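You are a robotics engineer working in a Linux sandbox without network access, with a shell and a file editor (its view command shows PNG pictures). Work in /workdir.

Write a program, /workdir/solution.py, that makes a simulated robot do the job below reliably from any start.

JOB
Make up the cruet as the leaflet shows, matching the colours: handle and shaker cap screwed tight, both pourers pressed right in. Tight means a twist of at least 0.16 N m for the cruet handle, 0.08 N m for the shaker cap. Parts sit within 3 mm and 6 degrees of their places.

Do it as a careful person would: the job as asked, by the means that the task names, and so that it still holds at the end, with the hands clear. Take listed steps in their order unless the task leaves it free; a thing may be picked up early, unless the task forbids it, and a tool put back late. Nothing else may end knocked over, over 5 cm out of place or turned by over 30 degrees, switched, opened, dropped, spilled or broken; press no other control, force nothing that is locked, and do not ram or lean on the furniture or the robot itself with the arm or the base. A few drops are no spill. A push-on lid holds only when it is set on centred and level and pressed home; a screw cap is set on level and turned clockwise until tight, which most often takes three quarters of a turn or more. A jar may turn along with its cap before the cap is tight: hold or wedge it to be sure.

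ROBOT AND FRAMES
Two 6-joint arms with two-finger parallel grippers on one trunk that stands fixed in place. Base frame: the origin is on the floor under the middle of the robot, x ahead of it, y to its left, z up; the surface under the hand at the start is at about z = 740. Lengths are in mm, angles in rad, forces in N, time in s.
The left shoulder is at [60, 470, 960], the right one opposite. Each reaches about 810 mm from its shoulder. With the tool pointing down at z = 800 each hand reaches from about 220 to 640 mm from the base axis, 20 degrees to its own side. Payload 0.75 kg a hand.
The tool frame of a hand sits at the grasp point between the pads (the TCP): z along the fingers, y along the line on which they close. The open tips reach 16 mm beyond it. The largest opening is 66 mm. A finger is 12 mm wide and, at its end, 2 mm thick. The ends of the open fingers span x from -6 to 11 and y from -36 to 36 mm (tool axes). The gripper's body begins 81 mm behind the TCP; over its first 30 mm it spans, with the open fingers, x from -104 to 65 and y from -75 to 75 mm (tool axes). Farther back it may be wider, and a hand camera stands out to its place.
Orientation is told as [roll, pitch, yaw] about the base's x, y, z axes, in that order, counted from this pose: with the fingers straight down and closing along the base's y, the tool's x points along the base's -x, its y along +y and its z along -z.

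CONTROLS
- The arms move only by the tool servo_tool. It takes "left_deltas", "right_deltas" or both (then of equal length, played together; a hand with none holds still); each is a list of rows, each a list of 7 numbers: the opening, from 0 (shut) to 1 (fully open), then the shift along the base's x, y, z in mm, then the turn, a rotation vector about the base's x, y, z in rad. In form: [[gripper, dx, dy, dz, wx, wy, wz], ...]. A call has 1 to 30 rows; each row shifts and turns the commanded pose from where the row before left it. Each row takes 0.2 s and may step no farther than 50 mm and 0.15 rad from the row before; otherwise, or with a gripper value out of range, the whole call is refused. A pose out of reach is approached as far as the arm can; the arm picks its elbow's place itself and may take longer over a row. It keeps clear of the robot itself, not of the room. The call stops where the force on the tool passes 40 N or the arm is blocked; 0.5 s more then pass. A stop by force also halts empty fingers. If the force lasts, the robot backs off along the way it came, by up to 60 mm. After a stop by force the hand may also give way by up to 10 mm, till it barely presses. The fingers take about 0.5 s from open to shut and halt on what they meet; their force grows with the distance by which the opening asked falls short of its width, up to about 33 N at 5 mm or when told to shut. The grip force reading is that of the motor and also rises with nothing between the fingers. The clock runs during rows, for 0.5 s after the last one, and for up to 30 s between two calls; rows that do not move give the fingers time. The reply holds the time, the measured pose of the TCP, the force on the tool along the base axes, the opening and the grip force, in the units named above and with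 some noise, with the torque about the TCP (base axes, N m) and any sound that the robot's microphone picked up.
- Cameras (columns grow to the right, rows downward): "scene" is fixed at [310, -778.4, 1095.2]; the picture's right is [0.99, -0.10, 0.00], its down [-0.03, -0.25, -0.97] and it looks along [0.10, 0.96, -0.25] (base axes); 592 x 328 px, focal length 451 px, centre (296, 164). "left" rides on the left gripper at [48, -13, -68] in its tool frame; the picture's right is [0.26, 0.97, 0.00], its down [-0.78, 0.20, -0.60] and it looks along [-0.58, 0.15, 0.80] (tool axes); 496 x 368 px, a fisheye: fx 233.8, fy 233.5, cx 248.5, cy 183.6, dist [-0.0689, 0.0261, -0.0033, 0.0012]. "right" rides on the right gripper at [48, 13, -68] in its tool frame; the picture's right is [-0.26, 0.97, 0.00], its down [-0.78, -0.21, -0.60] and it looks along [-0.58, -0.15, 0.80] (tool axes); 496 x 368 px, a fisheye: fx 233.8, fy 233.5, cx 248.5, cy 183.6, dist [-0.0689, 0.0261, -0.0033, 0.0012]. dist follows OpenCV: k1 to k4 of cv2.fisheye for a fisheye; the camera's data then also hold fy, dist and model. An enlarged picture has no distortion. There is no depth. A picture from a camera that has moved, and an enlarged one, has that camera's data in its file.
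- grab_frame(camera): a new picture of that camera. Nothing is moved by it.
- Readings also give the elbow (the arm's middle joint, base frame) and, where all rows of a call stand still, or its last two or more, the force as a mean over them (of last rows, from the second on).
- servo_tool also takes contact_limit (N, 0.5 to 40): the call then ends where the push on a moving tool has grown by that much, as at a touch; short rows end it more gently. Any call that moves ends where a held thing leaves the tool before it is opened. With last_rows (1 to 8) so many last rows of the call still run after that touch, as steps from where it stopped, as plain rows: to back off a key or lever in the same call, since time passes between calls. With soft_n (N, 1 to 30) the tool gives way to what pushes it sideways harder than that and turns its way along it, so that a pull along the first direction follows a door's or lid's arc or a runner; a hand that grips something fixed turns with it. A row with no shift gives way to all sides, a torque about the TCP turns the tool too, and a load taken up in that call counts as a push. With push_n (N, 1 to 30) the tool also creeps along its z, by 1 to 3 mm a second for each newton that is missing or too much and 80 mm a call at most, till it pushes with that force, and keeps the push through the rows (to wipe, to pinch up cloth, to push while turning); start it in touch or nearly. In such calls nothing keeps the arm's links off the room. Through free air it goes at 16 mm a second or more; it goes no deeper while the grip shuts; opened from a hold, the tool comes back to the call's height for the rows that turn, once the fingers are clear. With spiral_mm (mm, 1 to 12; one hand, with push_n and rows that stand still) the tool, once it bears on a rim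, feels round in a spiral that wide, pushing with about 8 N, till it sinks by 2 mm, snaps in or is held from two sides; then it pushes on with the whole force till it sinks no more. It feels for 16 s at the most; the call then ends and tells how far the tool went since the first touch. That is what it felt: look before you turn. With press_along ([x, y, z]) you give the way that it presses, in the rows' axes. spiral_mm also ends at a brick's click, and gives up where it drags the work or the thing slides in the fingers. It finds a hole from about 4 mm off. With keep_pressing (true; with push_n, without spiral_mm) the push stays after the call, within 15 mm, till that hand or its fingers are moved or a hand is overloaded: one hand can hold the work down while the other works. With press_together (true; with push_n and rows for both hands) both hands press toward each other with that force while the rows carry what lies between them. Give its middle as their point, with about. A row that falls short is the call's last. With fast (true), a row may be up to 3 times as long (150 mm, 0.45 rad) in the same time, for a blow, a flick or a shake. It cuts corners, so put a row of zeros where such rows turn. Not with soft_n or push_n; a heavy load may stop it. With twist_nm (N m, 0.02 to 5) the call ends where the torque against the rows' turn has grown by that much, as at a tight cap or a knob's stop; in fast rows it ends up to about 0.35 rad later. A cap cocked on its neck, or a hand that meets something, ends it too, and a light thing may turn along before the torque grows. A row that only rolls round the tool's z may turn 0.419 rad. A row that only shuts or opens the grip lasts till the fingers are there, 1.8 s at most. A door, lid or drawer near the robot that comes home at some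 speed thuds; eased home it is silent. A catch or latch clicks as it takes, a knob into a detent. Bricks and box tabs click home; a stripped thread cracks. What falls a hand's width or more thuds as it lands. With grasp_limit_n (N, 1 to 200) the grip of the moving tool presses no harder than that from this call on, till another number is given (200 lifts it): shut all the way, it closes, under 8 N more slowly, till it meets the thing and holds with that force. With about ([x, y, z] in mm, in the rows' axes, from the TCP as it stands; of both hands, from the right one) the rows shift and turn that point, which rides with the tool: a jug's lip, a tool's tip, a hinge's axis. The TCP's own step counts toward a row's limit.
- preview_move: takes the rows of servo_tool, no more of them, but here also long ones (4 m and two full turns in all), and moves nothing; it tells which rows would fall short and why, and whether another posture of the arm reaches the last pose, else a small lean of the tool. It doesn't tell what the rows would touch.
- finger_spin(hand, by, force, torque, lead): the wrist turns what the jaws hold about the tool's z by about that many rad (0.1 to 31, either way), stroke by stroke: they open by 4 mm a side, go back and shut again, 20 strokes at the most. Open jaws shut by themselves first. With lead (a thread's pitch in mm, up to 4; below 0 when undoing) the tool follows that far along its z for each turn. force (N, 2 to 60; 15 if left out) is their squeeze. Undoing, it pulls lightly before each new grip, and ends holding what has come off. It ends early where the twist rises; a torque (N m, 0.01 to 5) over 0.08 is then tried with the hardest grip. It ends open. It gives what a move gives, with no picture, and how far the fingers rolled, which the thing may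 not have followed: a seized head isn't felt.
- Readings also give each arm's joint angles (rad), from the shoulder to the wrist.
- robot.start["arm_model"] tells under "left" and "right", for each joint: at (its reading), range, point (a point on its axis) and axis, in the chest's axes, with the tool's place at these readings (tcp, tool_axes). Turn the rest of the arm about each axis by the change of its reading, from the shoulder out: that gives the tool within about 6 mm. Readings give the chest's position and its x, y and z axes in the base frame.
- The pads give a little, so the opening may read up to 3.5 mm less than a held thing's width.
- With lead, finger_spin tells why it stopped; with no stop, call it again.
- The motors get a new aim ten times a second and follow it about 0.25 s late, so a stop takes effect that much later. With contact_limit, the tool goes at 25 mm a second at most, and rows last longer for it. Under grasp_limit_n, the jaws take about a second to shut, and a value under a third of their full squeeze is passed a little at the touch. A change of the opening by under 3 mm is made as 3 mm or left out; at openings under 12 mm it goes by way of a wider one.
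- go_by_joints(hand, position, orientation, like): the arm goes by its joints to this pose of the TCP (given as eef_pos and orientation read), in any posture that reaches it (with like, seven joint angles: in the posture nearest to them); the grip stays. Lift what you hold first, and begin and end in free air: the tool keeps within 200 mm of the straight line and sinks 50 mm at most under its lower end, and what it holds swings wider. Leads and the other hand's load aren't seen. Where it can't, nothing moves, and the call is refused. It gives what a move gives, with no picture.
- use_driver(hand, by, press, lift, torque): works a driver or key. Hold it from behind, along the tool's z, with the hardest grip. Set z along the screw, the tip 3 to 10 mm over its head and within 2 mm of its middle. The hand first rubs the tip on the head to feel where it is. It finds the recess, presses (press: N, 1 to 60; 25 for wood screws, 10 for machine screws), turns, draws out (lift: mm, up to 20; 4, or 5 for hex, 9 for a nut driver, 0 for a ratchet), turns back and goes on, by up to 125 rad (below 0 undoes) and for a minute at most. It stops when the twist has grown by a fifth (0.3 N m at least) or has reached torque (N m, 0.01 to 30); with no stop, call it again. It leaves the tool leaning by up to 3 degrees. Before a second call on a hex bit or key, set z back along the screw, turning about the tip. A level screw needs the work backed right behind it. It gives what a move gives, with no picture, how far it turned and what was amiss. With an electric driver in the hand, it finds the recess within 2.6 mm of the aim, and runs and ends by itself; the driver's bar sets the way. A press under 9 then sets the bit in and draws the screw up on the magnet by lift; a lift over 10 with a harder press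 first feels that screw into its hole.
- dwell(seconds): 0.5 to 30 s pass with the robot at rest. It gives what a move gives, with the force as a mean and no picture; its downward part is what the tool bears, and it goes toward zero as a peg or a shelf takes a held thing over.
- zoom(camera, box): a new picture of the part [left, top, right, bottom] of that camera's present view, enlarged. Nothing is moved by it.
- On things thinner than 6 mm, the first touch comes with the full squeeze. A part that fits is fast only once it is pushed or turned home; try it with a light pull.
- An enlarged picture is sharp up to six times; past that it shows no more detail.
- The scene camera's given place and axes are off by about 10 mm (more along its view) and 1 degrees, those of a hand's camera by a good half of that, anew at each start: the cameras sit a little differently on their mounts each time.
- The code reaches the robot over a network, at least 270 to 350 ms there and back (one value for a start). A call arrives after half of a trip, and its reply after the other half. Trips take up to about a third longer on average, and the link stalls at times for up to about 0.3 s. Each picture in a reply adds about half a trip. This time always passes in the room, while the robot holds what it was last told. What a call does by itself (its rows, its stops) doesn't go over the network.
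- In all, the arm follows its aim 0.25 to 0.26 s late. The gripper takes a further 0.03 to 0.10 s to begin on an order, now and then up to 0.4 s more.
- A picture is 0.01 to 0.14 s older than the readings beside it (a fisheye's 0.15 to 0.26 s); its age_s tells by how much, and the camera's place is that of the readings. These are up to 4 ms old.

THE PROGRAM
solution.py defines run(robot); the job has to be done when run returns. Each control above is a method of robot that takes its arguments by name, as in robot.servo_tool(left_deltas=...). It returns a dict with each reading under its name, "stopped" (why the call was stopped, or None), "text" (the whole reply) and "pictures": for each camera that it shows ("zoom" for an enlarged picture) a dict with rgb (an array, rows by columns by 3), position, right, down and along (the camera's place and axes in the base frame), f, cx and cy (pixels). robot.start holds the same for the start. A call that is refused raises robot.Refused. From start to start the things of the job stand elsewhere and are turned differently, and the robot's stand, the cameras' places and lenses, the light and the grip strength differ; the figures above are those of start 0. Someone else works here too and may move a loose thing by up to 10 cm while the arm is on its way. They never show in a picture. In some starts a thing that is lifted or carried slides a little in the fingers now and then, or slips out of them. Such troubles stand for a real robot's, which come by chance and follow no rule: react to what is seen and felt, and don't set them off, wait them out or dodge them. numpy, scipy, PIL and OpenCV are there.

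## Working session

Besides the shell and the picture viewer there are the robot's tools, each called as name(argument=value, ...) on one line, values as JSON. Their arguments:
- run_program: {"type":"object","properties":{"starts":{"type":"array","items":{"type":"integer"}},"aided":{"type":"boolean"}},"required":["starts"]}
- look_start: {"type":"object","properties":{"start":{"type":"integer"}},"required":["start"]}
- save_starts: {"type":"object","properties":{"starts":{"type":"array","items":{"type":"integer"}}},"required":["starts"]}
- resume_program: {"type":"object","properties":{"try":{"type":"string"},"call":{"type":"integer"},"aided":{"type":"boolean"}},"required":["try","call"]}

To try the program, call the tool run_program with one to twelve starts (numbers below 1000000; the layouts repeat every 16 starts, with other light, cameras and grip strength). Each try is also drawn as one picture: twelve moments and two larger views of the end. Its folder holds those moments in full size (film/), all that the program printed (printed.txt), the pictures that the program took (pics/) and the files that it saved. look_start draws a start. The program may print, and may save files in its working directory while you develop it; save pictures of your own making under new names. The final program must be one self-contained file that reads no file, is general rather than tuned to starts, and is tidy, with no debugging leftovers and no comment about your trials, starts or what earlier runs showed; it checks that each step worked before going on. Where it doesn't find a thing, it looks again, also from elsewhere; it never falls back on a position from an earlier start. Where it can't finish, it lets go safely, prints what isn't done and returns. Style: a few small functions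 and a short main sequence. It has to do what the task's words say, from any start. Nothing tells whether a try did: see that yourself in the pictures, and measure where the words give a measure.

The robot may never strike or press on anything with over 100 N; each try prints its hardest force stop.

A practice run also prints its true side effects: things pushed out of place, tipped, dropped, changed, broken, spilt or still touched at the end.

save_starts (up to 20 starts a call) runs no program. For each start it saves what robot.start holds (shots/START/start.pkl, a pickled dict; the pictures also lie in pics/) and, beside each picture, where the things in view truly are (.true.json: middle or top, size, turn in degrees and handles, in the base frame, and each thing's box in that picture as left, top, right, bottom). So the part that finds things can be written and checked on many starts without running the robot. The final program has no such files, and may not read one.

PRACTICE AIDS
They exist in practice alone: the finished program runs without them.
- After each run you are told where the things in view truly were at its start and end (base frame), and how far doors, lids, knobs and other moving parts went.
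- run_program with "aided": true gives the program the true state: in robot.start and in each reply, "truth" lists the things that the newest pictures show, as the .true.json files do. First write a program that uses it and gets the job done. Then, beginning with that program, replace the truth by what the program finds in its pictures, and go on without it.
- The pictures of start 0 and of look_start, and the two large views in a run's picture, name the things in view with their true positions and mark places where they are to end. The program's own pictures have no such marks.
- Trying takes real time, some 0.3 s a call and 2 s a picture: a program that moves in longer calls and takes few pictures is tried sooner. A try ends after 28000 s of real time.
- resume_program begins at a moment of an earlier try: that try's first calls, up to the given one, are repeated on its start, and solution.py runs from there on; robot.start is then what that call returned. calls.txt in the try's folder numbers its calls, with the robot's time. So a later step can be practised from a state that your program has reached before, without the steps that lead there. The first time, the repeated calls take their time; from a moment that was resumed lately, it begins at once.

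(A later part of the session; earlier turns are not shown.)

```bash
cd /workdir; cat src/f_plan.py src/e_arm.py
```

```text
# ---------------------------------------------------------------- planning

PARK = np.array([0.45, -0.45, 2.05, 0, 1.55, 0])


class Room:
    """What else is about: the robot's platform, the leaflet that leans behind the parts, other work."""

    def __init__(self):
        self.rear, self.span, self.clutter = 650, (0, 0), np.full(PLAN.shape[:2], 99.0)

    def chart(self, pictures):
        """Whatever shows edges on the table and stands apart from the cruet is taken as clutter."""
        total, count, points = 0, 0, PLAN + (TABLE + 15) * Z
        for picture in pictures:
            picture.recall()
            pixels = picture.project(points)
            free = picture.free * np.prod([1 - picture.cover(thing.pose(), thing.bulk) for thing in known()], 0)
            weight = sample(free, pixels) * (300 / norm(points - picture.T[:3, 3], axis=2)).clip(0, 1) ** 3
            busy = cv2.dilate(norm(grain(0.4 * picture.tint), axis=2), np.ones((7, 7)))
            total, count = total + weight * sample(busy, pixels), count + weight
        apart = np.min([thing.distance(points) for thing in known()], 0) > 30
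        busy = np.uint8(apart & (cv2.GaussianBlur(total / (count + 0.3), (0, 0), 4) > 0.4))
        self.clutter = CELL * distance_transform_edt(1 - cv2.morphologyEx(busy, cv2.MORPH_OPEN, np.ones((13, 13))))
        x, y, _ = np.vstack([carry(thing.pose(), thing.skin) for thing in known(*in_hand())]).T
        self.rear, self.span = x.max() + 25, (min(y.min(), self.span[0]), max(y.max(), self.span[1]))

    def distance(self, points):
        x, y, z = np.moveaxis(points - PLAN[0, 0], -1, 0)
        aside = map_coordinates(self.clutter, [y / CELL, x / CELL], order=1, mode="nearest")
        x = points[..., 0]
        return np.min([np.hypot((x - 195).clip(0), (z - 835).clip(0)), 0.82 * (self.rear - x) + 0.57 * (z - TABLE),
                       np.hypot(aside, (z - TABLE - 70).clip(0))], 0)


ROOM = Room()


def clearance(arm, q, gap=None, close=(), ignore=(), loaded=False):
    """How far the arm at the joint angles stays from the table and the things it may come close to, and from all else.

    A load is carried low and needs less room: its distances count double."""
    balls, held = arm.balls(q, gap), arm.held()
    points, radii = balls.centres, balls.radii
    if loaded and held:
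        skin = carry(chain(arm.hand.shoulder, q)[-1] @ inv(arm.hand.pose()) @ held.pose(), held.skin)
        points, radii = np.concatenate([points, skin], -2), np.r_[radii, np.zeros(len(held.skin))]
    near = [points[..., 2] - FLOOR.pose()[2, 3]] + [o.distance(points) for o in known(held, *ignore) if o in close]
    rest = [o.distance(points) for o in known(held, *ignore, *close) + [ROOM, arm.other().balls()]]
    return [((np.min(gaps, 0) - radii) * np.where(radii, 1, 2)).min(-1) for gaps in (near, rest)]


def merit(arm, poses, wanted=8, **how):
    """Rates runs of tool poses: 1 with ample reach and room, under 0 where they can't be done."""
    q = arm.joints_for(poses)
    score = np.nan_to_num(np.minimum(q - LOWEST, HIGHEST - q) / 0.25, nan=-1).min((-2, -1)).clip(-1, 1)
    score[(np.abs(np.diff(q, axis=-2)) > 1.5).any((-2, -1))] = -1
    for k in range(poses.shape[-3]):
        fine = score > 0
        if fine.any():
            near, rest = clearance(arm, q[fine, k], **how)
            score[fine] = np.min([score[fine], near / 2.5, (rest - 1.5) / wanted], 0)
    return score


def with_approach(tools):
    """Each tool pose with those that lead to it: backwards along the fingers, and straight up."""
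    tools = tools[..., None, :, :]
    return np.concatenate([tools, tools @ shift(np.outer([-20, -45], Z)), shift([45 * Z]) @ tools], -3)


def rate(arm, thing, grip, tools):
    return merit(arm, with_approach(tools), gap=grip.opening, close=[BLOCK, SEATS[thing][0]], ignore=[thing])


def ratings(thing, grip, T):
    """Each arm's rating of each tilt and spin of the grip, were the thing at that pose."""
    return np.array([rate(arm, thing, grip, T @ grip.tools) for arm in ARMS])


def choose_grasp(grip, here, there):
    """The score, arm and tool pose on the thing that serve best to carry it, from the ratings at both ends."""
    there = there.max(2, keepdims=True)
    worst = np.minimum(here, there)
    score = np.where(worst > 0, 2 + worst + 0.1 * (here + there) - 0.6 * np.abs(grip.tilts), 0)
    best = np.unravel_index(score.argmax(), score.shape)
    return score[best], ARMS[best[0]], grip.tools[best[1:]]


def free_spots(thing, apart):
    """Places with room about them, the roomiest first, on the stretch of table that has borne parts."""
    points = PLAN[::6, ::6].reshape(-1, 3) + (TABLE + 10) * Z
    points = points[(points[:, :2] > [260, ROOM.span[0]]).all(1) & (points[:, :2] < [500, ROOM.span[1] - 35]).all(1)]
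    room, spots = np.min([o.distance(points) for o in known(thing) + [ROOM]], 0), []
    for k in np.argsort(-room):
        if room[k] > 42 and all(norm(points[k, :2] - spot) > apart for spot in spots):
            spots.append(points[k, :2])
    return spots


def stops(thing):
    """Poses to put the thing down in, each with the score of the best grasp that leads from there to its seat."""
    main, found = thing.grips[0], []
    there = ratings(thing, main, seat(thing))
    for rest, _, step in thing.rests[1:] if thing in FITTINGS else thing.rests:
        headings = np.radians(np.arange(0, 360, max(step, 60)))
        spots = free_spots(thing, 30)[:60] if len(headings) == 1 else free_spots(thing, 70)[:10]
        for (x, y), heading in itertools.product(spots, headings):
            T = FLOOR.pose() @ shift([x, y, 0]) @ about(Z, heading) @ shift(-rest[:3, :3] @ thing.middle * [1, 1, 0]) @ rest
            if min(o.distance(carry(T, thing.skin)).min() for o in known(thing) + [ROOM]) > 15:
                found.append((choose_grasp(main, ratings(thing, main, T), there)[0], T))
    return found


def choose_pick(thing, enough):
    """The arm, grip and tool pose to take the thing by, and whether it is to be put down somewhere handier first."""
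    main = thing.grips[0]
    score, arm, tool = choose_grasp(main, ratings(thing, main, thing.pose()), ratings(thing, main, seat(thing)))
    plans = [(score, arm, main, tool, False)]
    DEBUG(' fetch', thing.name, score.round(2))
    if score < enough:
        places = [(second, T) for second, T in stops(thing) if second > 0]
        for grip in thing.grips:
            here = ratings(thing, grip, thing.pose())
            for second, T in places if here.max() > 0 else []:
                first, arm, tool = choose_grasp(grip, here, ratings(thing, grip, T))
                plans.append((first * second / 2.2, arm, grip, tool, True))
    score, *plan = max(plans, key=lambda plan: plan[0])
    return plan if score else None


def choose_drag(thing):
    """For a thing that is hemmed in: the arm, grip and tool pose to just pinch it, and the shift that frees it most."""
    T, grips = thing.pose(), [Grip(grip.waist[2], grip.width, 1.5, 6, 0, 150) for grip in thing.grips]
    ways = ring_points(np.arange(0, 81, 8)[:, None], 0, np.radians(np.arange(0, 360, 10)))
    room = np.min([o.distance(carry(shift(ways) @ T, thing.skin)).min(-1) for o in known(thing) + [ROOM]], 0)
    gain = np.where(np.minimum.accumulate(room) > min(room[0, 0], 3) - 1.5, room.clip(None, 25) - room[0, 0], 0)
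    gain -= 0.05 * norm(ways, axis=2)
    pinches = [(score, arm, grip, tool) for grip in grips for arm, scores in zip(ARMS, ratings(thing, grip, T))
               for score, tool in zip(scores[scores > 0], grip.tools[scores > 0])]
    pinches.sort(key=lambda pinch: -pinch[0])
    for way in ways[gain > 1][np.argsort(-gain[gain > 1])][:40]:
        for _, arm, grip, tool in pinches[:12]:
            if rate(arm, thing, grip, shift(np.linspace(0 * way, way, 5)) @ T @ tool).min() > 0:
                return arm, grip, tool, way
    raise Trouble(f"no hand can bring the {thing.name} to its place")


def choose_stroke(thing):
    """The arm and tool pose that can turn the thing farthest clockwise with the least tilt, and how far."""
    grip = thing.grips[0]
    fine = ratings(thing, grip, thing.pose()) > 0.4
    q = np.array([arm.joints_for(thing.pose() @ grip.tools) for arm in ARMS])
    onward = fine & np.roll(fine, 1, 2) & (np.abs(q - np.roll(q, 1, 2)).max(3) < 0.45)
    length = np.cumprod([np.roll(onward, k, 2) for k in range(27)], 0).sum(0)
    score = np.log(length + 0.01) - 1.5 * np.abs(grip.tilts)
    best = np.unravel_index(score.argmax(), score.shape)
    DEBUG('  stroke', ARMS[best[0]].name, np.degrees(grip.tilts[best[1], 0]).round(), best[2] * 10, length[best] * 10)
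    if not fine[best]:
        raise Trouble(f"no hand can get at the {thing.name}")
    return ARMS[best[0]], grip.tools[best[1:]], np.radians(10 * length[best])


def waypoints(arm, ends):
    """Joint angles to pass through: the ends, then clear ones over and about them, and blends of those."""
    lifts = RANDOM.uniform([-1, -1, 0], [1, 1, 2], (40, 3)) * np.linspace(30, 160, 40)[:, None]
    lifts = shift(np.vstack([np.outer([12, 25, 50, 110, 180], Z), lifts, *[lifts * [1, 1, 0.1]] * bool(arm.held())]))
    found = [PARK * arm.signs] + [p for q in ends for p in arm.joints_for(lifts @ chain(arm.hand.shoulder, q)[-1])
                                  if np.abs(p - q).max() < 2]
    share, partners = RANDOM.random((40, 6)), np.vstack([RANDOM.choice(found, 20), found[:1] * 20])
    found = np.vstack([found, share * RANDOM.choice(found, 40) + (1 - share) * partners]).clip(LOWEST + 0.1, HIGHEST - 0.1)
    return np.vstack([ends, found[np.minimum(*clearance(arm, found, loaded=True)) > 12]])


def route(arm, goal):
    """The clearest and shortest way to the goal's joint angles; with a load, also the lowest.

    The farther from its ends, the more room is wanted. Waypoints that lead nowhere get ever dearer."""
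    def lack(a, b):
        q = np.linspace(a, b, int(np.abs(b - a).max() / 0.06) + 5)
        tips = chain(arm.hand.shoulder, q)[-1][:, :3, 3]
        wanted = (at_ends - 1 + 0.12 * cdist(tips, places[:2])).min(1).clip(None, 30)
        return ((wanted - np.minimum(*clearance(arm, q, loaded=True))) / (wanted.clip(0) + 6)).max().clip(0)

    nodes = waypoints(arm, np.array([arm.joints(), goal]))
    places = chain(arm.hand.shoulder, nodes)[-1][:, :3, 3]
    at_ends = np.minimum(*clearance(arm, nodes[:2], loaded=True)).clip(None, 20)
    toll = 0.05 + 0.01 * (places[:, 2] - places[:2, 2].max()).clip(0) * bool(arm.held())
    cost, tested = cdist(*[nodes * [1, 1, 1, 0.5, 0.5, 0.3]] * 2), set()
    for _ in range(2500):
        total, onward = dijkstra(cost + np.add.outer(toll, toll), indices=1, return_predecessors=True)
        way = [0]
        while way[-1] != 1:
            way.append(onward[way[-1]])
        new = sorted({tuple(sorted(leg)) for leg in zip(way, way[1:])} - tested)
        if total[0] > 50:
            break
        if not new:
            DEBUG('  route', total[0].round(1), len(way), len(tested), len(nodes))
            return nodes[way]
        tested.add(new[0])
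        penalty = 120 * lack(*nodes[list(new[0])]) ** 2
        cost[new[0]] = cost[new[0][::-1]] = cost[new[0]] + penalty
        toll[[k for k in new[0] if k > 1]] += min(penalty / 100, 0.05)
    raise NoWay("no free way for the arm")


def travel(arm, goal):
    if np.isnan(goal).any():
        raise Trouble("out of reach")
    way, pace = route(arm, goal), 0.025 if arm.held() else 0.06
    path = np.vstack([np.linspace(a, b, int(np.abs(b - a).max() / pace) + 2)[1:] for a, b in zip(way, way[1:])])
    for stretch in np.array_split(path, 1 + len(path) // 28):
        arm.aim = arm.hand.q - SAG + FRICTION * arm.lean
        if arm.follow(stretch) or norm((chain(arm.hand.shoulder, stretch[-1])[-1] - arm.hand.pose())[:3, 3]) > 40:
            raise Trouble("the arm was stopped on its way")


def park(arm):
    if np.abs(arm.joints() - PARK * arm.signs).max() > 0.1:
        travel(arm, PARK * arm.signs)


def viewpoints(arm, points, ignore, elsewhere):
    """Joint angles from which the arm's camera sees the points, the best first; if asked, from a new side."""
    target, camera = points.mean(0), arm.mount[:3, 3]
    old = arm.camera.pose()[:3, 3] - target
    grid = np.array(list(itertools.product(np.radians(np.arange(0, 360, 20)), np.radians([0, 15, 30, 45]), (160, 210, 270))))
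    turn = about(Z, grid[:, 0]) @ about(Y, -grid[:, 1]) @ DOWN
    poses = shift(target) @ turn @ shift(-camera - np.outer(grid[:, 2], [-0.31, 0, 0.95]))
    score, found = merit(arm, poses[:, None], wanted=35), []
    for k in np.flatnonzero(score > 0.5):
        eye = carry(poses[k], camera[None])[0]
        hidden = np.any([o.hides(eye, points) for o in known(*ignore) + [arm.other().balls()]], 0)
        q = arm.joints_for(poses[k])
        novelty = elsewhere * norm(np.cross(old, eye - target)) / norm(old) / norm(eye - target)
        found.append((0.5 * score[k] - 2 * hidden.mean() - grid[k, 2] / 300 + 0.3 * grid[k, 1] + novelty
                      - 0.05 * np.abs(q - arm.joints()).max(), q))
    return [q for _, q in sorted(found, key=lambda view: -view[0])]

# ---------------------------------------------------------------- the arms

OPEN = 66.0
FRICTION = np.array([5, 12, 7, 2, 2, 3]) / 1000  # how far each joint trails its aim, in rad
NIMBLE = np.diag(np.array([3, 2, 2, 10, 10, 10]) / 1000) ** 2
SAG = np.array([0, 17, 10, 0, 2, 0]) / 1000
STIFFNESS = np.array([43, 265, 227, 10.4, 37, 10.4]) * 1000  # N mm per rad
BODY = np.array([*itertools.product((-10, 10), np.linspace(-62, 62, 7), [-91], [13]),
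                 (-85, 10, -118, 20), (-85, -10, -118, 20), (-62, 10, -130, 17), (-62, -10, -130, 17),
                 (-35, 0, -125, 18), (56, 13, -77, 15), (35, 13, -84, 9),
                 (0, 0, -120, 27), (0, 0, -150, 32), (0, 0, -180, 38), (0, 0, -205, 38)])
FINGER = np.array([(x, 1 + 0.25 * s, 16 - s, 1 + 0.15 * s) for s in (1, 5, 10, 17, 26, 38, 52, 68, 85)
                   for x in np.linspace(-0.2 * s, 7 + 0.1 * s + 0.1 * s * (50 < s < 70), 3)])


class Arm:
    def __init__(self, robot, name, side):
        self.robot, self.name, self.side, self.reply = robot, name, side, robot.start
        self.hand, self.signs = Hand(np.array([60, 470 * side, 960])), np.array([-side, 1, 1, -side, 1, -side])
        self.fingers = Thing("fingers", fingers(OPEN))
        self.fingers.parent, self.opening, self.grip = self.hand, OPEN, None
        self.read()
        self.mount = inv(self.hand.pose()) @ camera_pose(robot.start["pictures"][name])
        self.camera = Frame(self.hand, self.mount, loose(5, 5, 0.01, 0.01))
        self.aim, self.lean, self.load = self.hand.q - SAG, np.zeros(6), np.zeros(6)

    def other(self):
        return next(arm for arm in ARMS if arm is not self)

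    def held(self):
        return next((thing for thing in THINGS if thing.parent is self.hand), None)

    def pinch(self):
        return carry(self.hand.pose(), self.grip.pinch[None])[0]

    def told(self, what):
        return np.array(self.reply[f"{self.name}_{what}"])

    def read(self):
        """Takes in the last readings. The tool's place refines the coarser joint readings."""
        self.hand.read(np.delete(self.told("joint angles"), 2) * self.signs)
        miss = self.told("eef_pos") - chain(self.hand.shoulder, self.hand.q)[-1][:3, 3]
        self.hand.q = self.hand.q + np.linalg.pinv(self.hand.jacobian()[:3]) @ miss
        self.gap = float(self.told("finger_gap"))
        self.fingers.pieces = fingers(self.gap)

    def call(self, control, **arguments):
        try:
            reply = getattr(self.robot, control)(**arguments)
        except self.robot.Refused as refusal:
            raise Trouble(f"a move was refused: {refusal}") from None
        for arm in ARMS:
            arm.reply = reply
            arm.read()
        return reply["stopped"]

    def picture(self):
        shot = self.robot.grab_frame(camera=self.name)["pictures"][self.name]
        self.hand.read(self.joints_for(camera_pose(shot) @ inv(self.mount)))
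        return Picture(self, shot)

    def joints(self):
        return self.hand.q + self.hand.error()

    def joints_for(self, T):
        return joints_for(self.hand.shoulder, T)

    def balls(self, q=None, gap=None):
        """The room that hand and forearm take; the farther from the TCP, the more is allowed for error."""
        frames = chain(self.hand.shoulder, self.joints() if q is None else q)
        finger = FINGER + [0, (self.gap if gap is None else gap) / 2, 0, 0]
        hand = np.vstack([finger, finger * [1, -1, 1, 1], BODY * [1, -self.side, 1, 1]])
        forearm = carry(frames[2], np.outer(np.arange(0, 270, 33), Z))
        return Balls(np.concatenate([carry(frames[-1], hand[:, :3]), forearm], -2),
                     np.r_[hand[:, 3] + 0.04 * np.abs(hand[:, 2] - 16).clip(0, 150), [42] * 9])

    def follow(self, path, push=0.0, **limits):
        """Moves through the joint angles, allowing for friction, while pushing down with that force."""
        if np.isnan(path).any():
            raise Trouble("out of reach")
        q, aims = self.joints(), [self.aim]
        for goal in path:
            lean = np.clip(self.lean + (goal - q) / 0.006, -1, 1)
            *joints, tool = chain(self.hand.shoulder, goal)
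            load = [np.cross(T[:3, :3] @ axis, (T - tool)[:3, 3])[2] for T, axis in zip(joints, AXES)] / STIFFNESS * push
            aims.append(aims[-1] + goal - q + FRICTION * (lean - self.lean) + load - self.load)
            q, self.lean, self.load = goal, lean, load
        return self.send(np.clip(aims[1:], -np.pi + 0.1, HIGHEST), **limits)

    def relax(self):
        """Takes off the push that has built up against what the tool touches."""
        self.lean, self.load = np.zeros(6), np.zeros(6)
        self.send(np.linspace(self.aim, self.hand.q - SAG, 4)[1:])

    def send(self, aims, **limits):
        poses, self.aim, rows = chain(self.hand.shoulder, np.vstack([self.aim, aims]))[-1], aims[-1], []
        for step in map(difference, poses, poses[1:]):
            count = int(max(norm(step[:3]) / 45, norm(step[3:]) / 0.14)) + 1
            rows += [[self.opening / OPEN, *(step / count).tolist()]] * count
        for first in range(0, len(rows), 30):
            stopped = self.call("servo_tool", **{self.name + "_deltas": rows[first:first + 30]}, **limits)
            dropped = self.gap < 2.5 and self.held()
            if stopped or dropped:
                self.aim, self.lean, self.load = self.hand.q - SAG, np.zeros(6), np.zeros(6)
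            if dropped:
                dropped.parent = None
                raise Trouble(f"the {dropped.name} slipped out of the fingers")
            if stopped:
                return stopped

    def line(self, T, step=12, **options):
        """Moves the tool straight to the pose."""
        here = self.hand.pose()
        way = difference(here, T)
        count = int(max(norm(way[:3]) / step, norm(way[3:]) / 0.08)) + 1
        share = np.linspace(0, 1, count + 1)[1:, None]
        poses = pose(share * way[3:], here[:3, 3] + share * way[:3]) @ shift(-here[:3, 3]) @ here
        return self.follow(self.joints_for(poses), **options)

    def glide(self, T, way, point):
        """Brings that point of the tool to its place in the pose, in short steps along the direction `way`.

        Shoulder and elbow stick when they turn back, so side errors are mostly left to the wrist.
        Returns how far it stays short."""
        due = np.inf
        for _ in range(25):
            here = self.hand.pose() @ shift(point)
            miss = difference(here, T @ shift(point))
            short = miss[:3] @ way
            aside = miss - np.r_[short * way, 0, 0, 0]
            TRACE('    glide', round(short, 1), round(due, 1), (aside * [1, 1, 1, 1000, 1000, 1000]).round(1), self.told('contact_force'))
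            if short < 0.8 or short - due > 9:
                break
            onward = np.clip(short / 3, min(short, 2), 6)
            due = min(due, short) - onward
            J = twists(shift(-here[:3, 3])) @ self.hand.screws()
            gain = NIMBLE @ J.T @ inv(J @ NIMBLE @ J.T + np.diag(loose(0.3, 0.3, 0.015, 0.015) ** 2))
            step = np.linalg.solve(J, np.r_[way * onward, 0, 0, 0]) + 0.65 * gain @ aside
            if self.follow(self.joints()[None] + step):
                raise Trouble("the hand met something")
        return short

    def jaws(self, opening, force=200):
        self.opening = float(np.clip(opening, 0, OPEN))
        rows = [[self.opening / OPEN, 0, 0, 0, 0, 0, 0]] * 2
        self.call("servo_tool", **{self.name + "_deltas": rows}, grasp_limit_n=force)
```

```bash
cd /workdir; cat src/a_geom.py src/b_belief.py src/c_shapes.py
```

```text
"""Makes up the cruet in the leaflet's order.

The hand cameras find the parts by colour and outline. One filter keeps the parts' poses together with
the arms' and cameras' errors, so every picture also calibrates the robot. Lengths are in mm.
"""
import contextlib
import itertools

import cv2
import numpy as np
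from numpy.linalg import inv, norm
from scipy.ndimage import distance_transform_edt, map_coordinates
from scipy.sparse.csgraph import dijkstra
from scipy.spatial import ConvexHull
from scipy.spatial.distance import cdist
from scipy.spatial.transform import Rotation

X, Y, Z = np.eye(3)
TABLE = 740.0
RANDOM = np.random.default_rng(0)


class Trouble(Exception):
    """A step did not work."""


class NoWay(Trouble):
    """A move was not begun, for want of room."""


# ---------------------------------------------------------------- poses (4x4, alone or in stacks)

def pose(turn=(0, 0, 0), at=(0, 0, 0)):
    turn, at = np.broadcast_arrays(np.asarray(turn, float), np.asarray(at, float))
    T = np.zeros(turn.shape[:-1] + (4, 4))
    T[..., :3, :3] = Rotation.from_rotvec(turn.reshape(-1, 3).copy()).as_matrix().reshape(turn.shape + (3,))
    T[..., :3, 3], T[..., 3, 3] = at, 1
    return T


def about(axis, angle):
    return pose(np.multiply.outer(angle, axis))


def shift(at):
    return pose(at=at)


def carry(T, points):
    return points @ T[..., :3, :3].swapaxes(-1, -2) + T[..., None, :3, 3]


def difference(A, B):
    """The shift and the turn that lead from pose A to pose B."""
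    return np.r_[B[:3, 3] - A[:3, 3], Rotation.from_matrix(B[:3, :3] @ A[:3, :3].T).as_rotvec()]


def twists(T):
    """Small shifts and turns in the axes of T, as twists about the base's origin."""
    R = T[:3, :3]
    return np.block([[R, np.cross(T[:3, 3], R.T).T], [0 * R, R]])


DOWN = about(Y, np.pi)

# ---------------------------------------------------------------- the arm's geometry

AXES = np.array([Z, Y, Y, Z, Y, Z])
LINKS = shift([[0, 0, 0], [59.55, 0, 300], [0, 0, 300], [0, 0, 0], [0, 0, 0], [0, 0, 199.8]])
LOWEST = np.array([-3.05, -1.81, 0.5, -3.05, 0.2, -3.05])
HIGHEST = np.array([3.05, 1.22, 3.10, 3.05, 2.19, 3.05])


def chain(shoulder, q):
    """The poses of the six joints and of the tool."""
    T, frames = shift(shoulder), []
    for i in range(6):
        frames.append(T @ about(AXES[i], q[..., i]))
        T = frames[-1] @ LINKS[i]
    return frames + [T]


def joints_for(shoulder, T):
    """Joint angles for tool poses; nan where out of reach."""
    w = T[..., :3, 3] - 199.8 * T[..., :3, 2] - shoulder
    upper, fore, crook = np.hypot(59.55, 300), 300, np.arctan2(59.55, 300)
    cosine = ((w ** 2).sum(-1) - upper ** 2 - fore ** 2) / (2 * upper * fore)
    bend = np.arccos(np.clip(cosine, -1, 1))
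    heading = np.arctan2(w[..., 1], w[..., 0])
    lean = (np.arctan2(norm(w[..., :2], axis=-1), w[..., 2])
            - np.arctan2(fore * np.sin(bend), upper + fore * np.cos(bend)))
    M = about(Y, -lean - bend) @ about(Z, -heading) @ T
    q = np.stack([heading, lean - crook, bend + crook, np.arctan2(M[..., 1, 2], M[..., 0, 2]),
                  np.arccos(np.clip(M[..., 2, 2], -1, 1)), np.arctan2(M[..., 2, 1], -M[..., 2, 0])], -1)
    return np.where((np.abs(cosine) < 1)[..., None], q, np.nan)

# ---------------------------------------------------------------- what is known, and how well

class Belief:
    """All uncertain numbers and their covariance."""

    def __init__(self):
        self.x, self.cov = np.zeros(0), np.zeros((0, 0))

    def add(self, spread):
        part = slice(len(self.x), len(self.x) + 6)
        self.x, self.cov = np.pad(self.x, (0, 6)), np.pad(self.cov, (0, 6))
        self.loosen(part, spread)
        return part

    def loosen(self, part, spread, keep=1.0):
        self.x[part] *= keep
        self.cov[part] *= np.reshape(keep, (-1, 1))
        self.cov[:, part] *= keep
        self.cov[part, part] += np.diag(np.square(spread))

    def learn(self, H, miss, spread):
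        gain = self.cov @ H.T @ inv(H @ self.cov @ H.T + np.diag(np.square(spread)))
        self.x, self.cov = self.x + gain @ miss, self.cov - gain @ H @ self.cov


BELIEF = Belief()


def loose(along, up=None, tilt=0.0, spin=0.0):
    return np.array([along, along, along if up is None else up, tilt, tilt, spin])


class Frame:
    """A pose on a parent frame, uncertain in the parent's axes; it turns about its point `hub`."""
    hub = np.zeros(3)

    def __init__(self, parent=None, local=np.eye(4), spread=loose(0)):
        self.parent, self.local, self.part = parent, local, BELIEF.add(spread)

    def base(self):
        return self.parent.pose() if self.parent else np.eye(4)

    def pose(self):
        x, at = BELIEF.x[self.part], carry(self.local, self.hub[None])[0]
        return self.base() @ pose(x[3:], at + x[:3]) @ shift(-at) @ self.local

    def pivot(self):
        return twists(self.base() @ shift(carry(self.local, self.hub[None])[0] + BELIEF.x[self.part][:3]))

    def sway(self):
        """How the pose moves with each number of the belief."""
        J = self.parent.sway() if self.parent else np.zeros((6, len(BELIEF.x)))
        J[:, self.part] += self.pivot()
        return J

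    def put(self, parent, T, spread):
        """Begins anew at the pose T."""
        self.parent, self.local = parent, inv(parent.pose()) @ T
        BELIEF.loosen(self.part, spread, keep=0)

    def attach(self, parent, spread):
        """Rides on another parent from now on."""
        T, J = self.pose(), self.sway() - parent.sway()
        self.parent, self.local = parent, inv(parent.pose()) @ T
        BELIEF.x[self.part] = 0
        G = np.eye(len(BELIEF.x))
        G[self.part] = inv(self.pivot()) @ J
        BELIEF.cov = G @ BELIEF.cov @ G.T
        BELIEF.loosen(self.part, spread)


FLOOR = Frame(None, shift(TABLE * Z), loose(0, 3))


class Hand:
    """The tool's frame: the joint readings with their fixed errors and their changing play."""
    PLAY = np.array([2, 2, 2.5, 3, 3, 3]) / 1000

    def __init__(self, shoulder):
        self.shoulder, self.q = shoulder, np.zeros(6)
        self.offset, self.play = BELIEF.add([0.03] * 6), BELIEF.add(self.PLAY)

    def read(self, q):
        keep = np.exp(-0.02 - 3 * np.abs(q - self.q).max())
        BELIEF.loosen(self.play, self.PLAY * np.sqrt(1 - keep ** 2), keep)
        self.q = q

    def error(self):
        return BELIEF.x[self.offset] + BELIEF.x[self.play]

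    def pose(self):
        return chain(self.shoulder, self.q + self.error())[-1]

    def screws(self):
        frames = chain(self.shoulder, self.q + self.error())
        return np.transpose([twists(T)[:, 3:] @ axis for T, axis in zip(frames, AXES)])

    def jacobian(self):
        """The TCP's shift and turn for each joint."""
        return twists(shift(-self.pose()[:3, 3])) @ self.screws()

    def sway(self):
        J = np.zeros((6, len(BELIEF.x)))
        J[:, self.offset] = J[:, self.play] = self.screws()
        return J

# ---------------------------------------------------------------- shapes

SPINS = about(Z, np.radians(np.arange(0, 360, 10)))  # grasps differ by their tilt from a thing's axis and their spin about it


def strew(corners, step):
    """Points along the lines between pairs of corners, and the line of each."""
    run = corners[:, 1] - corners[:, 0]
    count = np.ceil(norm(run, axis=1) / step).astype(int)
    line = np.repeat(np.arange(len(run)), count)
    share = np.concatenate([(np.arange(n) + 0.5) / n for n in count])
    return corners[line, 0] + run[line] * share[:, None], line


def ring_points(r, z, angle):
    return np.stack(np.broadcast_arrays(r * np.cos(angle), r * np.sin(angle), z), -1)


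class Lathe:
    """A turned piece of one colour. Its profile of (radius, height) runs anticlockwise; no rim shows at the height `faint`."""

    def __init__(self, colour, profile, at=(0, 0, 0), stretch=1, faint=None):
        self.colour, self.profile, self.faint = colour, np.array(profile, float), faint
        self.place = shift(at) @ np.diag([stretch, 1, 1, 1])
        sides = np.stack([self.profile, np.roll(self.profile, -1, 0)], 1)
        run = sides[:, 1] - sides[:, 0]
        self.normal = run[:, ::-1] * [1, -1] / norm(run, axis=1)[:, None]
        self.marks, self.side = strew(sides, 2.5)
        angle = np.arange(24) * np.pi / 12
        self.corners = carry(self.place, ring_points(*self.profile.T[..., None], angle).reshape(-1, 3))

        width, height = (2 * self.profile.max(0) + [100, 200]).astype(int)
        inside = cv2.fillPoly(np.zeros((height, width), np.uint8), [np.int32(2 * self.profile + [0, 100])], 1)
        self.table = (distance_transform_edt(1 - inside) - distance_transform_edt(inside) + inside) / 2

        area = self.marks[:, 0] * (self.normal[self.side] > -0.5).all(1)
        some = np.searchsorted(np.cumsum(area) / area.sum(), (np.arange(24) + 0.5) / 24)
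        angle = 2.4 * np.arange(24)
        self.spots = carry(self.place, ring_points(*self.marks[some].T, angle))
        self.spot_normals = ring_points(*self.normal[self.side[some]].T, angle)

    def distance(self, points):
        p = carry(inv(self.place), points)
        where = [2 * p[..., 2] + 100, 2 * np.hypot(p[..., 0], p[..., 1])]
        return map_coordinates(self.table, where, order=1, mode="nearest")

    def outline(self, eye):
        """Points on the rims and flanks that show as edges from the eye, and their directions."""
        e = (inv(self.place) @ np.r_[eye, 1])[:3]
        far, toward = np.hypot(*e[:2]), np.arctan2(e[1], e[0])
        (r, z), (nr, nz) = self.profile.T, self.normal.T
        angle = np.linspace(0, 2 * np.pi, int(16 + 1.2 * r.max()), endpoint=False)
        facing = np.outer(nr, far * np.cos(angle)) + (nz * (e[2] - z) - nr * r)[:, None] > 0
        sharp = (self.normal * np.roll(self.normal, 1, 0)).sum(1) < 0.6
        rim = (facing != np.roll(facing, 1, 0)) | facing & sharp[:, None]
        i, k = np.nonzero(rim & ((r > 0) & (z != self.faint))[:, None])
        points, along = [ring_points(r[i], z[i], toward + angle[k])], [ring_points(1, 0, toward + angle[k] + np.pi / 2)]
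        (r, z), (nr, nz) = self.marks.T, self.normal[self.side].T
        cosine = (nr * r - nz * (e[2] - z)) / (nr * far + 1e-9)
        i = (np.abs(cosine) < 1) & (nr > 0.1)
        for angle in toward + np.outer([1, -1], np.arccos(cosine[i])):
            points.append(ring_points(r[i], z[i], angle))
            along.append(ring_points(-nz[i], nr[i], angle))
        return carry(self.place, np.vstack(points)), np.vstack(along) @ self.place[:3, :3].T


class Hull:
    """A convex piece of one colour, with the lines that show as edges."""

    def __init__(self, colour, corners, lines):
        self.colour, self.corners, self.lines = colour, np.array(corners, float), np.array(lines, float)
        self.planes = np.unique(ConvexHull(self.corners).equations.round(5), axis=0)
        self.spots = np.linspace(0.9, -0.9, 6)[:, None, None] * (self.corners - self.corners.mean(0))
        self.spots = (self.spots + self.corners.mean(0)).reshape(-1, 3)
        self.spot_normals = 0 * self.spots

    def distance(self, points):
        return (points @ self.planes[:, :3].T + self.planes[:, 3]).max(-1)

    def outline(self, eye):
        points, line = strew(self.lines, 3)
        run = self.lines[line, 1] - self.lines[line, 0]
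        return points, run / norm(run, axis=1)[:, None]


def box(colour, x, y, z):
    corners = np.array(list(itertools.product((-x / 2, x / 2), (-y / 2, y / 2), (0, z))))
    return Hull(colour, corners, [(a, b) for a, b in itertools.combinations(corners, 2) if (a != b).sum() == 1])


def turned(colour, *flank, **how):
    return Lathe(colour, [(0, flank[0][1]), *flank, (0, flank[-1][1])], **how)


def ring(colour, x, y, outer):
    return Lathe(colour, [(outer - 3, 0), (outer, 0), (outer, 18), (outer - 2.5, 18)], (x, y, 14))


def bottle(colour):
    return [turned(colour, (24, 0), (24, 38)), turned("white", (24, 38), (24, 55)),
            turned(colour, (24, 55), (24, 68), (12.5, 88), (12.5, 106), (7.5, 106), (7, 88))]


def pourer(colour):
    return [turned("black", (7, 0), (7, 15)), turned(colour, (11.5, 15), (11.5, 26), (8.5, 28)),
            turned("steel", (3.5, 28), (3.5, 45), faint=45), turned(None, (3.5, 45), (11, 60), (10, 63))]


def fingers(gap):
    blade = [(-1, 0, 16), (8, 0, 16), (-1, 2, 16), (8, 2, 16), (-23, 6, -45), (-23, 28, -45), (20, 26, -40), (19, 6, -45)]
    root = [(-23, 6, -45), (-23, 28, -45), (20, 23, -32), (30, 29, -40), (30, 29, -55), (18, 7, -56),
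            *itertools.product((-21, 21), (9, 28), [-81])]
    lines = [[(6.78, 0.08, 15.63), (0.36, -0.09, 15.34)], [(-1.52, 0.18, 14.69), (-23.08, 6.15, -45.58)],
             [(8.2, 2.19, 16.78), (18.1, 22.32, -31.14)], [(17.02, 7.47, -56.18), (6.2, 7.13, -56.26)],
             [(7.76, 4.63, -28.71), (9.43, 5.79, -38.16)]]
    return [Hull("black", *[(np.array(points) + gap / 2 * Y) * [1, side, 1] for points in piece])
            for side in (1, -1) for piece in ((blade, lines[:3]), (root, lines[3:]))]


class Grip:
    """A waist of a thing: its height and width, how far the fingertips reach past it, how much wider they open,
    and the tilts in degrees at which they stay clear of the rest of it."""

    def __init__(self, height, width, past, spare, least=0, most=110):
        self.waist, self.width, self.opening = height * Z, width, width + spare
        self.tilts = np.radians([tilt for tilt in range(-most, most + 1, 5) if abs(tilt) >= least])[:, None]
        self.pinch = np.array([3.5, 0, 16 - past])
        self.tools = SPINS @ shift(self.waist) @ about(Y, self.tilts) @ DOWN @ shift(-self.pinch)


class Thing(Frame):
    """A rigid thing made of pieces; one with no colour only takes up room. It has no parent until it is found.

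    rests: the ways it may be found, each (pose over the table, height of its clearest features, step of
    the headings to try); grips: where it may be taken, the first being the one to seat it by."""

    def __init__(self, name, pieces, rests=(), *grips):
        super().__init__()
        self.name, self.rests, self.grips = name, rests, [Grip(*grip) for grip in grips]
        self.bulk, self.pieces = pieces, [piece for piece in pieces if piece.colour]
        self.hub = grips[0][0] * Z if grips else self.hub
        corners = np.vstack([piece.corners for piece in pieces])
        self.middle = (corners.min(0) + corners.max(0)) / 2
        self.size = norm(corners - self.middle, axis=1).max()
        self.skin = np.vstack([corners[::3]] + [piece.spots for piece in pieces])

    def centre(self):
        return carry(self.pose(), self.middle[None])[0]

    def distance(self, points):
        points = carry(inv(self.pose()), points)
        found = norm(points - self.middle, axis=-1) - self.size
        near = found < 70
        found[near] = np.min([piece.distance(points[near]) for piece in self.bulk], 0)
        return found

    def hides(self, eye, points):
        """Which of the points lie behind this thing, seen from the eye."""
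        back = inv(self.pose())
        eye, points = carry(back, eye[None])[0], carry(back, points)
        length = norm(points - eye, axis=1)
        ray, hidden = (points - eye) / length[:, None], np.zeros(len(points), bool)
        for piece in self.pieces:
            middle = (piece.corners.min(0) + piece.corners.max(0)) / 2
            size, near = norm(piece.corners - middle, axis=1).max() + 2, ray @ (middle - eye)
            i = ~hidden & (norm(middle - eye) ** 2 - near ** 2 < size ** 2) & (near - size < length)
            if i.any():
                steps = np.clip(near[i, None] + np.linspace(-size, size, 50), 0, length[i, None])
                depth = piece.distance(eye + ray[i, None] * steps[..., None]).min(1)
                hidden[i] = depth < (1 if self.name == "fingers" else -0.8)
        return hidden


class Balls:
    """An arm's room, as balls."""

    def __init__(self, centres, radii):
        self.centres, self.radii = centres, radii

    def distance(self, points):
        return (cdist(points.reshape(-1, 3), self.centres) - self.radii).min(1).reshape(points.shape[:-1])

    def hides(self, eye, points):
        rays, centres = points - eye, self.centres - eye
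        share = np.clip(rays @ centres.T / (rays ** 2).sum(1)[:, None], 0, 1)
        return (norm(rays[:, None] * share[..., None] - centres, axis=2) < self.radii).any(1)


def standing(features, foot=0, step=360):
    return shift(foot * Z), features, step


def lying(foot, step, rise=0.0):
    return shift(foot * Z) @ about(Y, np.pi / 2 - rise), foot + 3, step


STAND = Thing("stand", [turned("wood", (78, 0), (80, 2.5), (80, 11.5), (79.5, 13), (77.5, 14), stretch=95 / 80),
                        ring("red", 58, 0, 28), ring("green", -58, 0, 28), ring("white", 0, -50, 22),
                        ring("black", 0, 50, 20), turned("steel", (9, 14), (9, 18), (3, 18), (3, 32))],
              [standing(23, step=10)])
BLOCK = Thing("parts block", [box("pine", 170, 50, 23)], [standing(23, step=5)])
OIL, VINEGAR = [Thing(name, bottle(colour), [standing(75), lying(24, 10)], (100, 25, 6, 14))
                for name, colour in (("oil bottle", "green"), ("vinegar bottle", "red"))]
SHAKER = Thing("salt shaker", [turned("white", (18, 0), (18, 46), (14.7, 46), (14.7, 54), (11.3, 54), (11.3, 5), faint=5)],
               [standing(52), lying(18, 12)], (39, 36, 6, 14))
CAP = Thing("shaker cap", [turned("steel", (18.5, 0), (18.5, 12), (12, 14.5), (1, 15))], [standing(11)], (11, 37, 6, 14))
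PEPPER = Thing("pepper pot", [turned("black", (16, 0), (16, 51.5), (11.5, 58))],
               [standing(52), lying(16, 12)], (44, 32, 6, 14))
HANDLE = Thing("handle", [turned("steel", (7.5, 0), (7.5, 18), (5, 23), (5, 135)),
                          turned("wood", (11, 135), (15.7, 141), (15.7, 156.5), (11, 162))],
               [standing(155, foot=5), lying(7.5, 5, rise=0.055)], (151, 31, 6, 14), (112, 10, 4, 10))
GREEN_POURER, RED_POURER = [Thing(colour + " pourer", pourer(colour), [standing(33, foot=8), lying(11.5, 12)],
                                  (22, 23, 3.5, 11, 0, 150), (4, 14, 4, 8, 85, 150), (38.5, 7, 4, 9, 55, 100))
                            for colour in ("green", "red")]
THINGS = [STAND, BLOCK, OIL, VINEGAR, SHAKER, CAP, PEPPER, HANDLE, GREEN_POURER, RED_POURER]
FITTINGS = [HANDLE, GREEN_POURER, RED_POURER]
ARMS = []


def known(*but):
    return [thing for thing in THINGS if thing.parent and thing not in but]


def in_hand():
    return [thing for thing in THINGS if isinstance(thing.parent, Hand)]


# where each part belongs: on what, where on it, how far it sinks in, and how much of that takes a turn or a push
SEATS = {HANDLE: (STAND, (0, 0, 18.5), 13.5, 4.5), PEPPER: (STAND, (0, 50, 14), 18, 0),
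         OIL: (STAND, (-58, 0, 15), 17, 0), VINEGAR: (STAND, (58, 0, 15), 17, 0),
         GREEN_POURER: (OIL, (0, 0, 91), 15, 6), RED_POURER: (VINEGAR, (0, 0, 91), 15, 6),
         SHAKER: (STAND, (0, -50, 14), 18, 0), CAP: (SHAKER, (0, 0, 46), 8, 3)}
MOUNTED = set()


def seat(thing):
    base, at = SEATS[thing][:2]
    return base.pose() @ shift(at)


def off_seat(thing):
    """How far the thing is beside its seat, above it, and askew."""
    T = inv(seat(thing)) @ thing.pose()
    return norm(T[:2, 3]), T[2, 3], norm(T[:2, 2])


def sunk_in(thing, leaning=0.12):
    beside, above, askew = off_seat(thing)
    return beside < 7 and -4 < above < max(SEATS[thing][3], 2) + 3 and askew < leaning


def at_home(thing, slack):
    _, above, askew = off_seat(thing)
    DEBUG('  off seat', thing.name, round(_, 1), round(above, 1), round(np.degrees(askew), 1))
    return sunk_in(thing, 0.1) and above < slack
```

```bash
cd /workdir; ls runs/045_start106 | head -30; grep -n "Trouble\|slipped\|pick \|route\|set aside\|fetch" runs/045_start106/log.txt | tail -70; cat t29.py; cat t31.py
```

```text
calls.txt
film
film.png
log.txt
look035_0.jpg
look037_0.jpg
look046_0.jpg
look051_0.jpg
look051_1.jpg
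look055_0.jpg
look055_1.jpg
look068_0.jpg
look068_1.jpg
look073_0.jpg
look073_1.jpg
look079_0.jpg
look081_0.jpg
look097_0.jpg
look099_0.jpg
look115_0.jpg
look117_0.jpg
look1227_0.jpg
look133_0.jpg
look135_0.jpg
look151_0.jpg
look153_0.jpg
look168_0.jpg
look170_0.jpg
look186_0.jpg
look188_0.jpg
1322:  route 1.1 2 1 82
1323:  route 1.1 2 1 121
1324:  route 1.0 2 1 132
1325:  route 1.0 2 1 127
1326:  route 0.9 2 1 129
1327:  route 1.2 2 1 124
1328:  route 0.7 2 1 105
1329:  route 0.7 2 1 105
1330:  route 0.9 2 1 116
1331:  route 1.3 2 1 130
1332:  route 1.0 2 1 128
1333:  route 0.9 2 1 124
1352:  route 1.1 2 1 124
1353:  route 1.1 2 1 90
1354:  route 0.7 2 1 85
1355:  route 1.4 2 1 116
1356:  route 0.5 2 1 133
1357:  route 0.8 2 1 130
1358:  route 0.7 2 1 130
1359:  route 1.4 2 1 110
1360:  route 0.6 2 1 77
1361:  route 0.3 2 1 83
1362:  route 1.5 2 1 110
1363:  route 0.7 2 1 130
1364:  route 1.0 2 1 131
1365:  route 0.7 2 1 128
1384:Trouble: can't find the salt shaker
1386:  route 1.3 2 1 121
1387:  route 0.6 2 1 103
1388:  route 0.5 2 1 101
1389:  route 1.1 2 1 119
1390:  route 0.9 2 1 132
1391:  route 0.9 2 1 127
1392:  route 0.8 2 1 131
1393:  route 1.3 2 1 122
1394:  route 0.6 2 1 97
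1395:  route 0.5 2 1 92
1396:  route 1.1 2 1 117
1397:  route 0.9 2 1 132
1398:  route 0.9 2 1 130
1399:  route 0.8 2 1 130
1418:  route 1.5 2 1 119
1419:  route 0.3 2 1 91
1420:  route 0.3 2 1 84
1421:  route 1.2 2 1 113
1422:  route 0.8 2 1 133
1423:  route 1.0 2 1 128
1424:  route 0.9 2 1 131
1425:  route 1.2 2 1 121
1426:  route 0.8 2 1 96
1427:  route 0.5 2 1 86
1428:  route 1.3 2 1 112
1429:  route 0.7 2 1 130
1430:  route 0.9 2 1 129
1431:  route 0.9 2 1 130
1450:  route 1.2 2 1 122
1451:  route 0.6 2 1 102
1452:  route 0.3 2 1 90
1453:  route 1.2 2 1 109
1454:  route 1.1 2 1 129
1455:  route 1.1 2 1 125
1456:  route 1.0 2 1 124
1457:  route 1.4 2 1 120
1458:  route 0.5 2 1 93
1459:  route 0.4 2 1 89
1460:  route 1.2 2 1 115
1461:  route 0.9 2 1 131
1462:  route 1.3 2 1 121
1463:  route 1.0 2 1 123
1482:Trouble: can't find the salt shaker
exec(open('devlib.py').read())
import re
dev()
for run in sorted(glob.glob('runs/030_*')+glob.glob('runs/037_*')):
    log=open(run+'/log.txt').read()
    for m in re.finditer(r'Trouble: the (.*) slipped out of the fingers\nMARK trouble call (\d+)',log):
        k=int(m[2])
        try: SETSTATE(pickle.load(open(run+'/mark%03d.pkl'%k,'rb'))[0])
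        except Exception as e: print(run,e);continue
        t=next(t for t in THINGS if t.name==m[1]);arm=next((a for a in ARMS if a.opening==0),None)
        if not arm: print(run,m[1],k,"no arm");continue
        P=arm.hand.pose()@t.local
        after=re.search(r'# stock %s.*'%t.name[:7],log[m.end():])
        print(run[5:],m[1],k,'foot',(P[:3,3]-FLOOR.pose()[2,3]*Z).round(),'lowest',(carry(P,t.skin)[:,2].min()-FLOOR.pose()[2,3]).round(),'stand',STAND.centre().round(),'|',after and after[0][-45:])
# routes with a load: how high and how long?
exec(open('devlib.py').read())
dev()
import re
H=[]
for run in sorted(sum([glob.glob('runs/%s*'%a) for a in sys.argv[1:]],[])):
    log=open(run+'/log.txt').read();out=[]
    for m in re.finditer(r'  look (\d+) .*\n  # lifted (...)',log):
        state,shots,things,_=pickle.load(open(run+'/snap%03d.pkl'%int(m[1]),'rb'));SETSTATE(state)
        ms=sorted(glob.glob(run+'/mark*.pkl'));ROOM.__dict__.update(pickle.load(open(ms[0],'rb'))[0][2])
        arm=next(a for a in ARMS if a.held());thing=arm.held()
        if thing in FITTINGS and not 'f' in os.environ.get('F',''): continue
        if thing not in FITTINGS: arm.hand.q=arm.joints_for(shift(-16*Z)@arm.hand.pose())-arm.hand.error()
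        def travel(arm,goal):
            way=route(arm,goal)
            q=np.vstack([np.linspace(a,b,int(np.abs(b-a).max()/.025)+2)[1:] for a,b in zip(way,way[1:])])
            T=chain(arm.hand.shoulder,q)[-1]@inv(arm.hand.pose())@thing.pose()
            z=carry(T,thing.skin)[...,2].min(1)-FLOOR.pose()[2,3]
            out.append('%s n%d z%d/%d c%d'%(m[2],len(q),z.mean(),z.max(),np.minimum(*clearance(arm,q,loaded=True)).min()));H.append((z.mean(),z.max(),len(q)))
        t0=time.time()
        try: hover(arm)
        except Trouble as e: out.append('%s %s'%(m[2],str(e)[:10]))
        out[-1]+=' %.1fs'%(time.time()-t0)
    say(run[9:],' | '.join(out))
say(np.mean(H,0))
```

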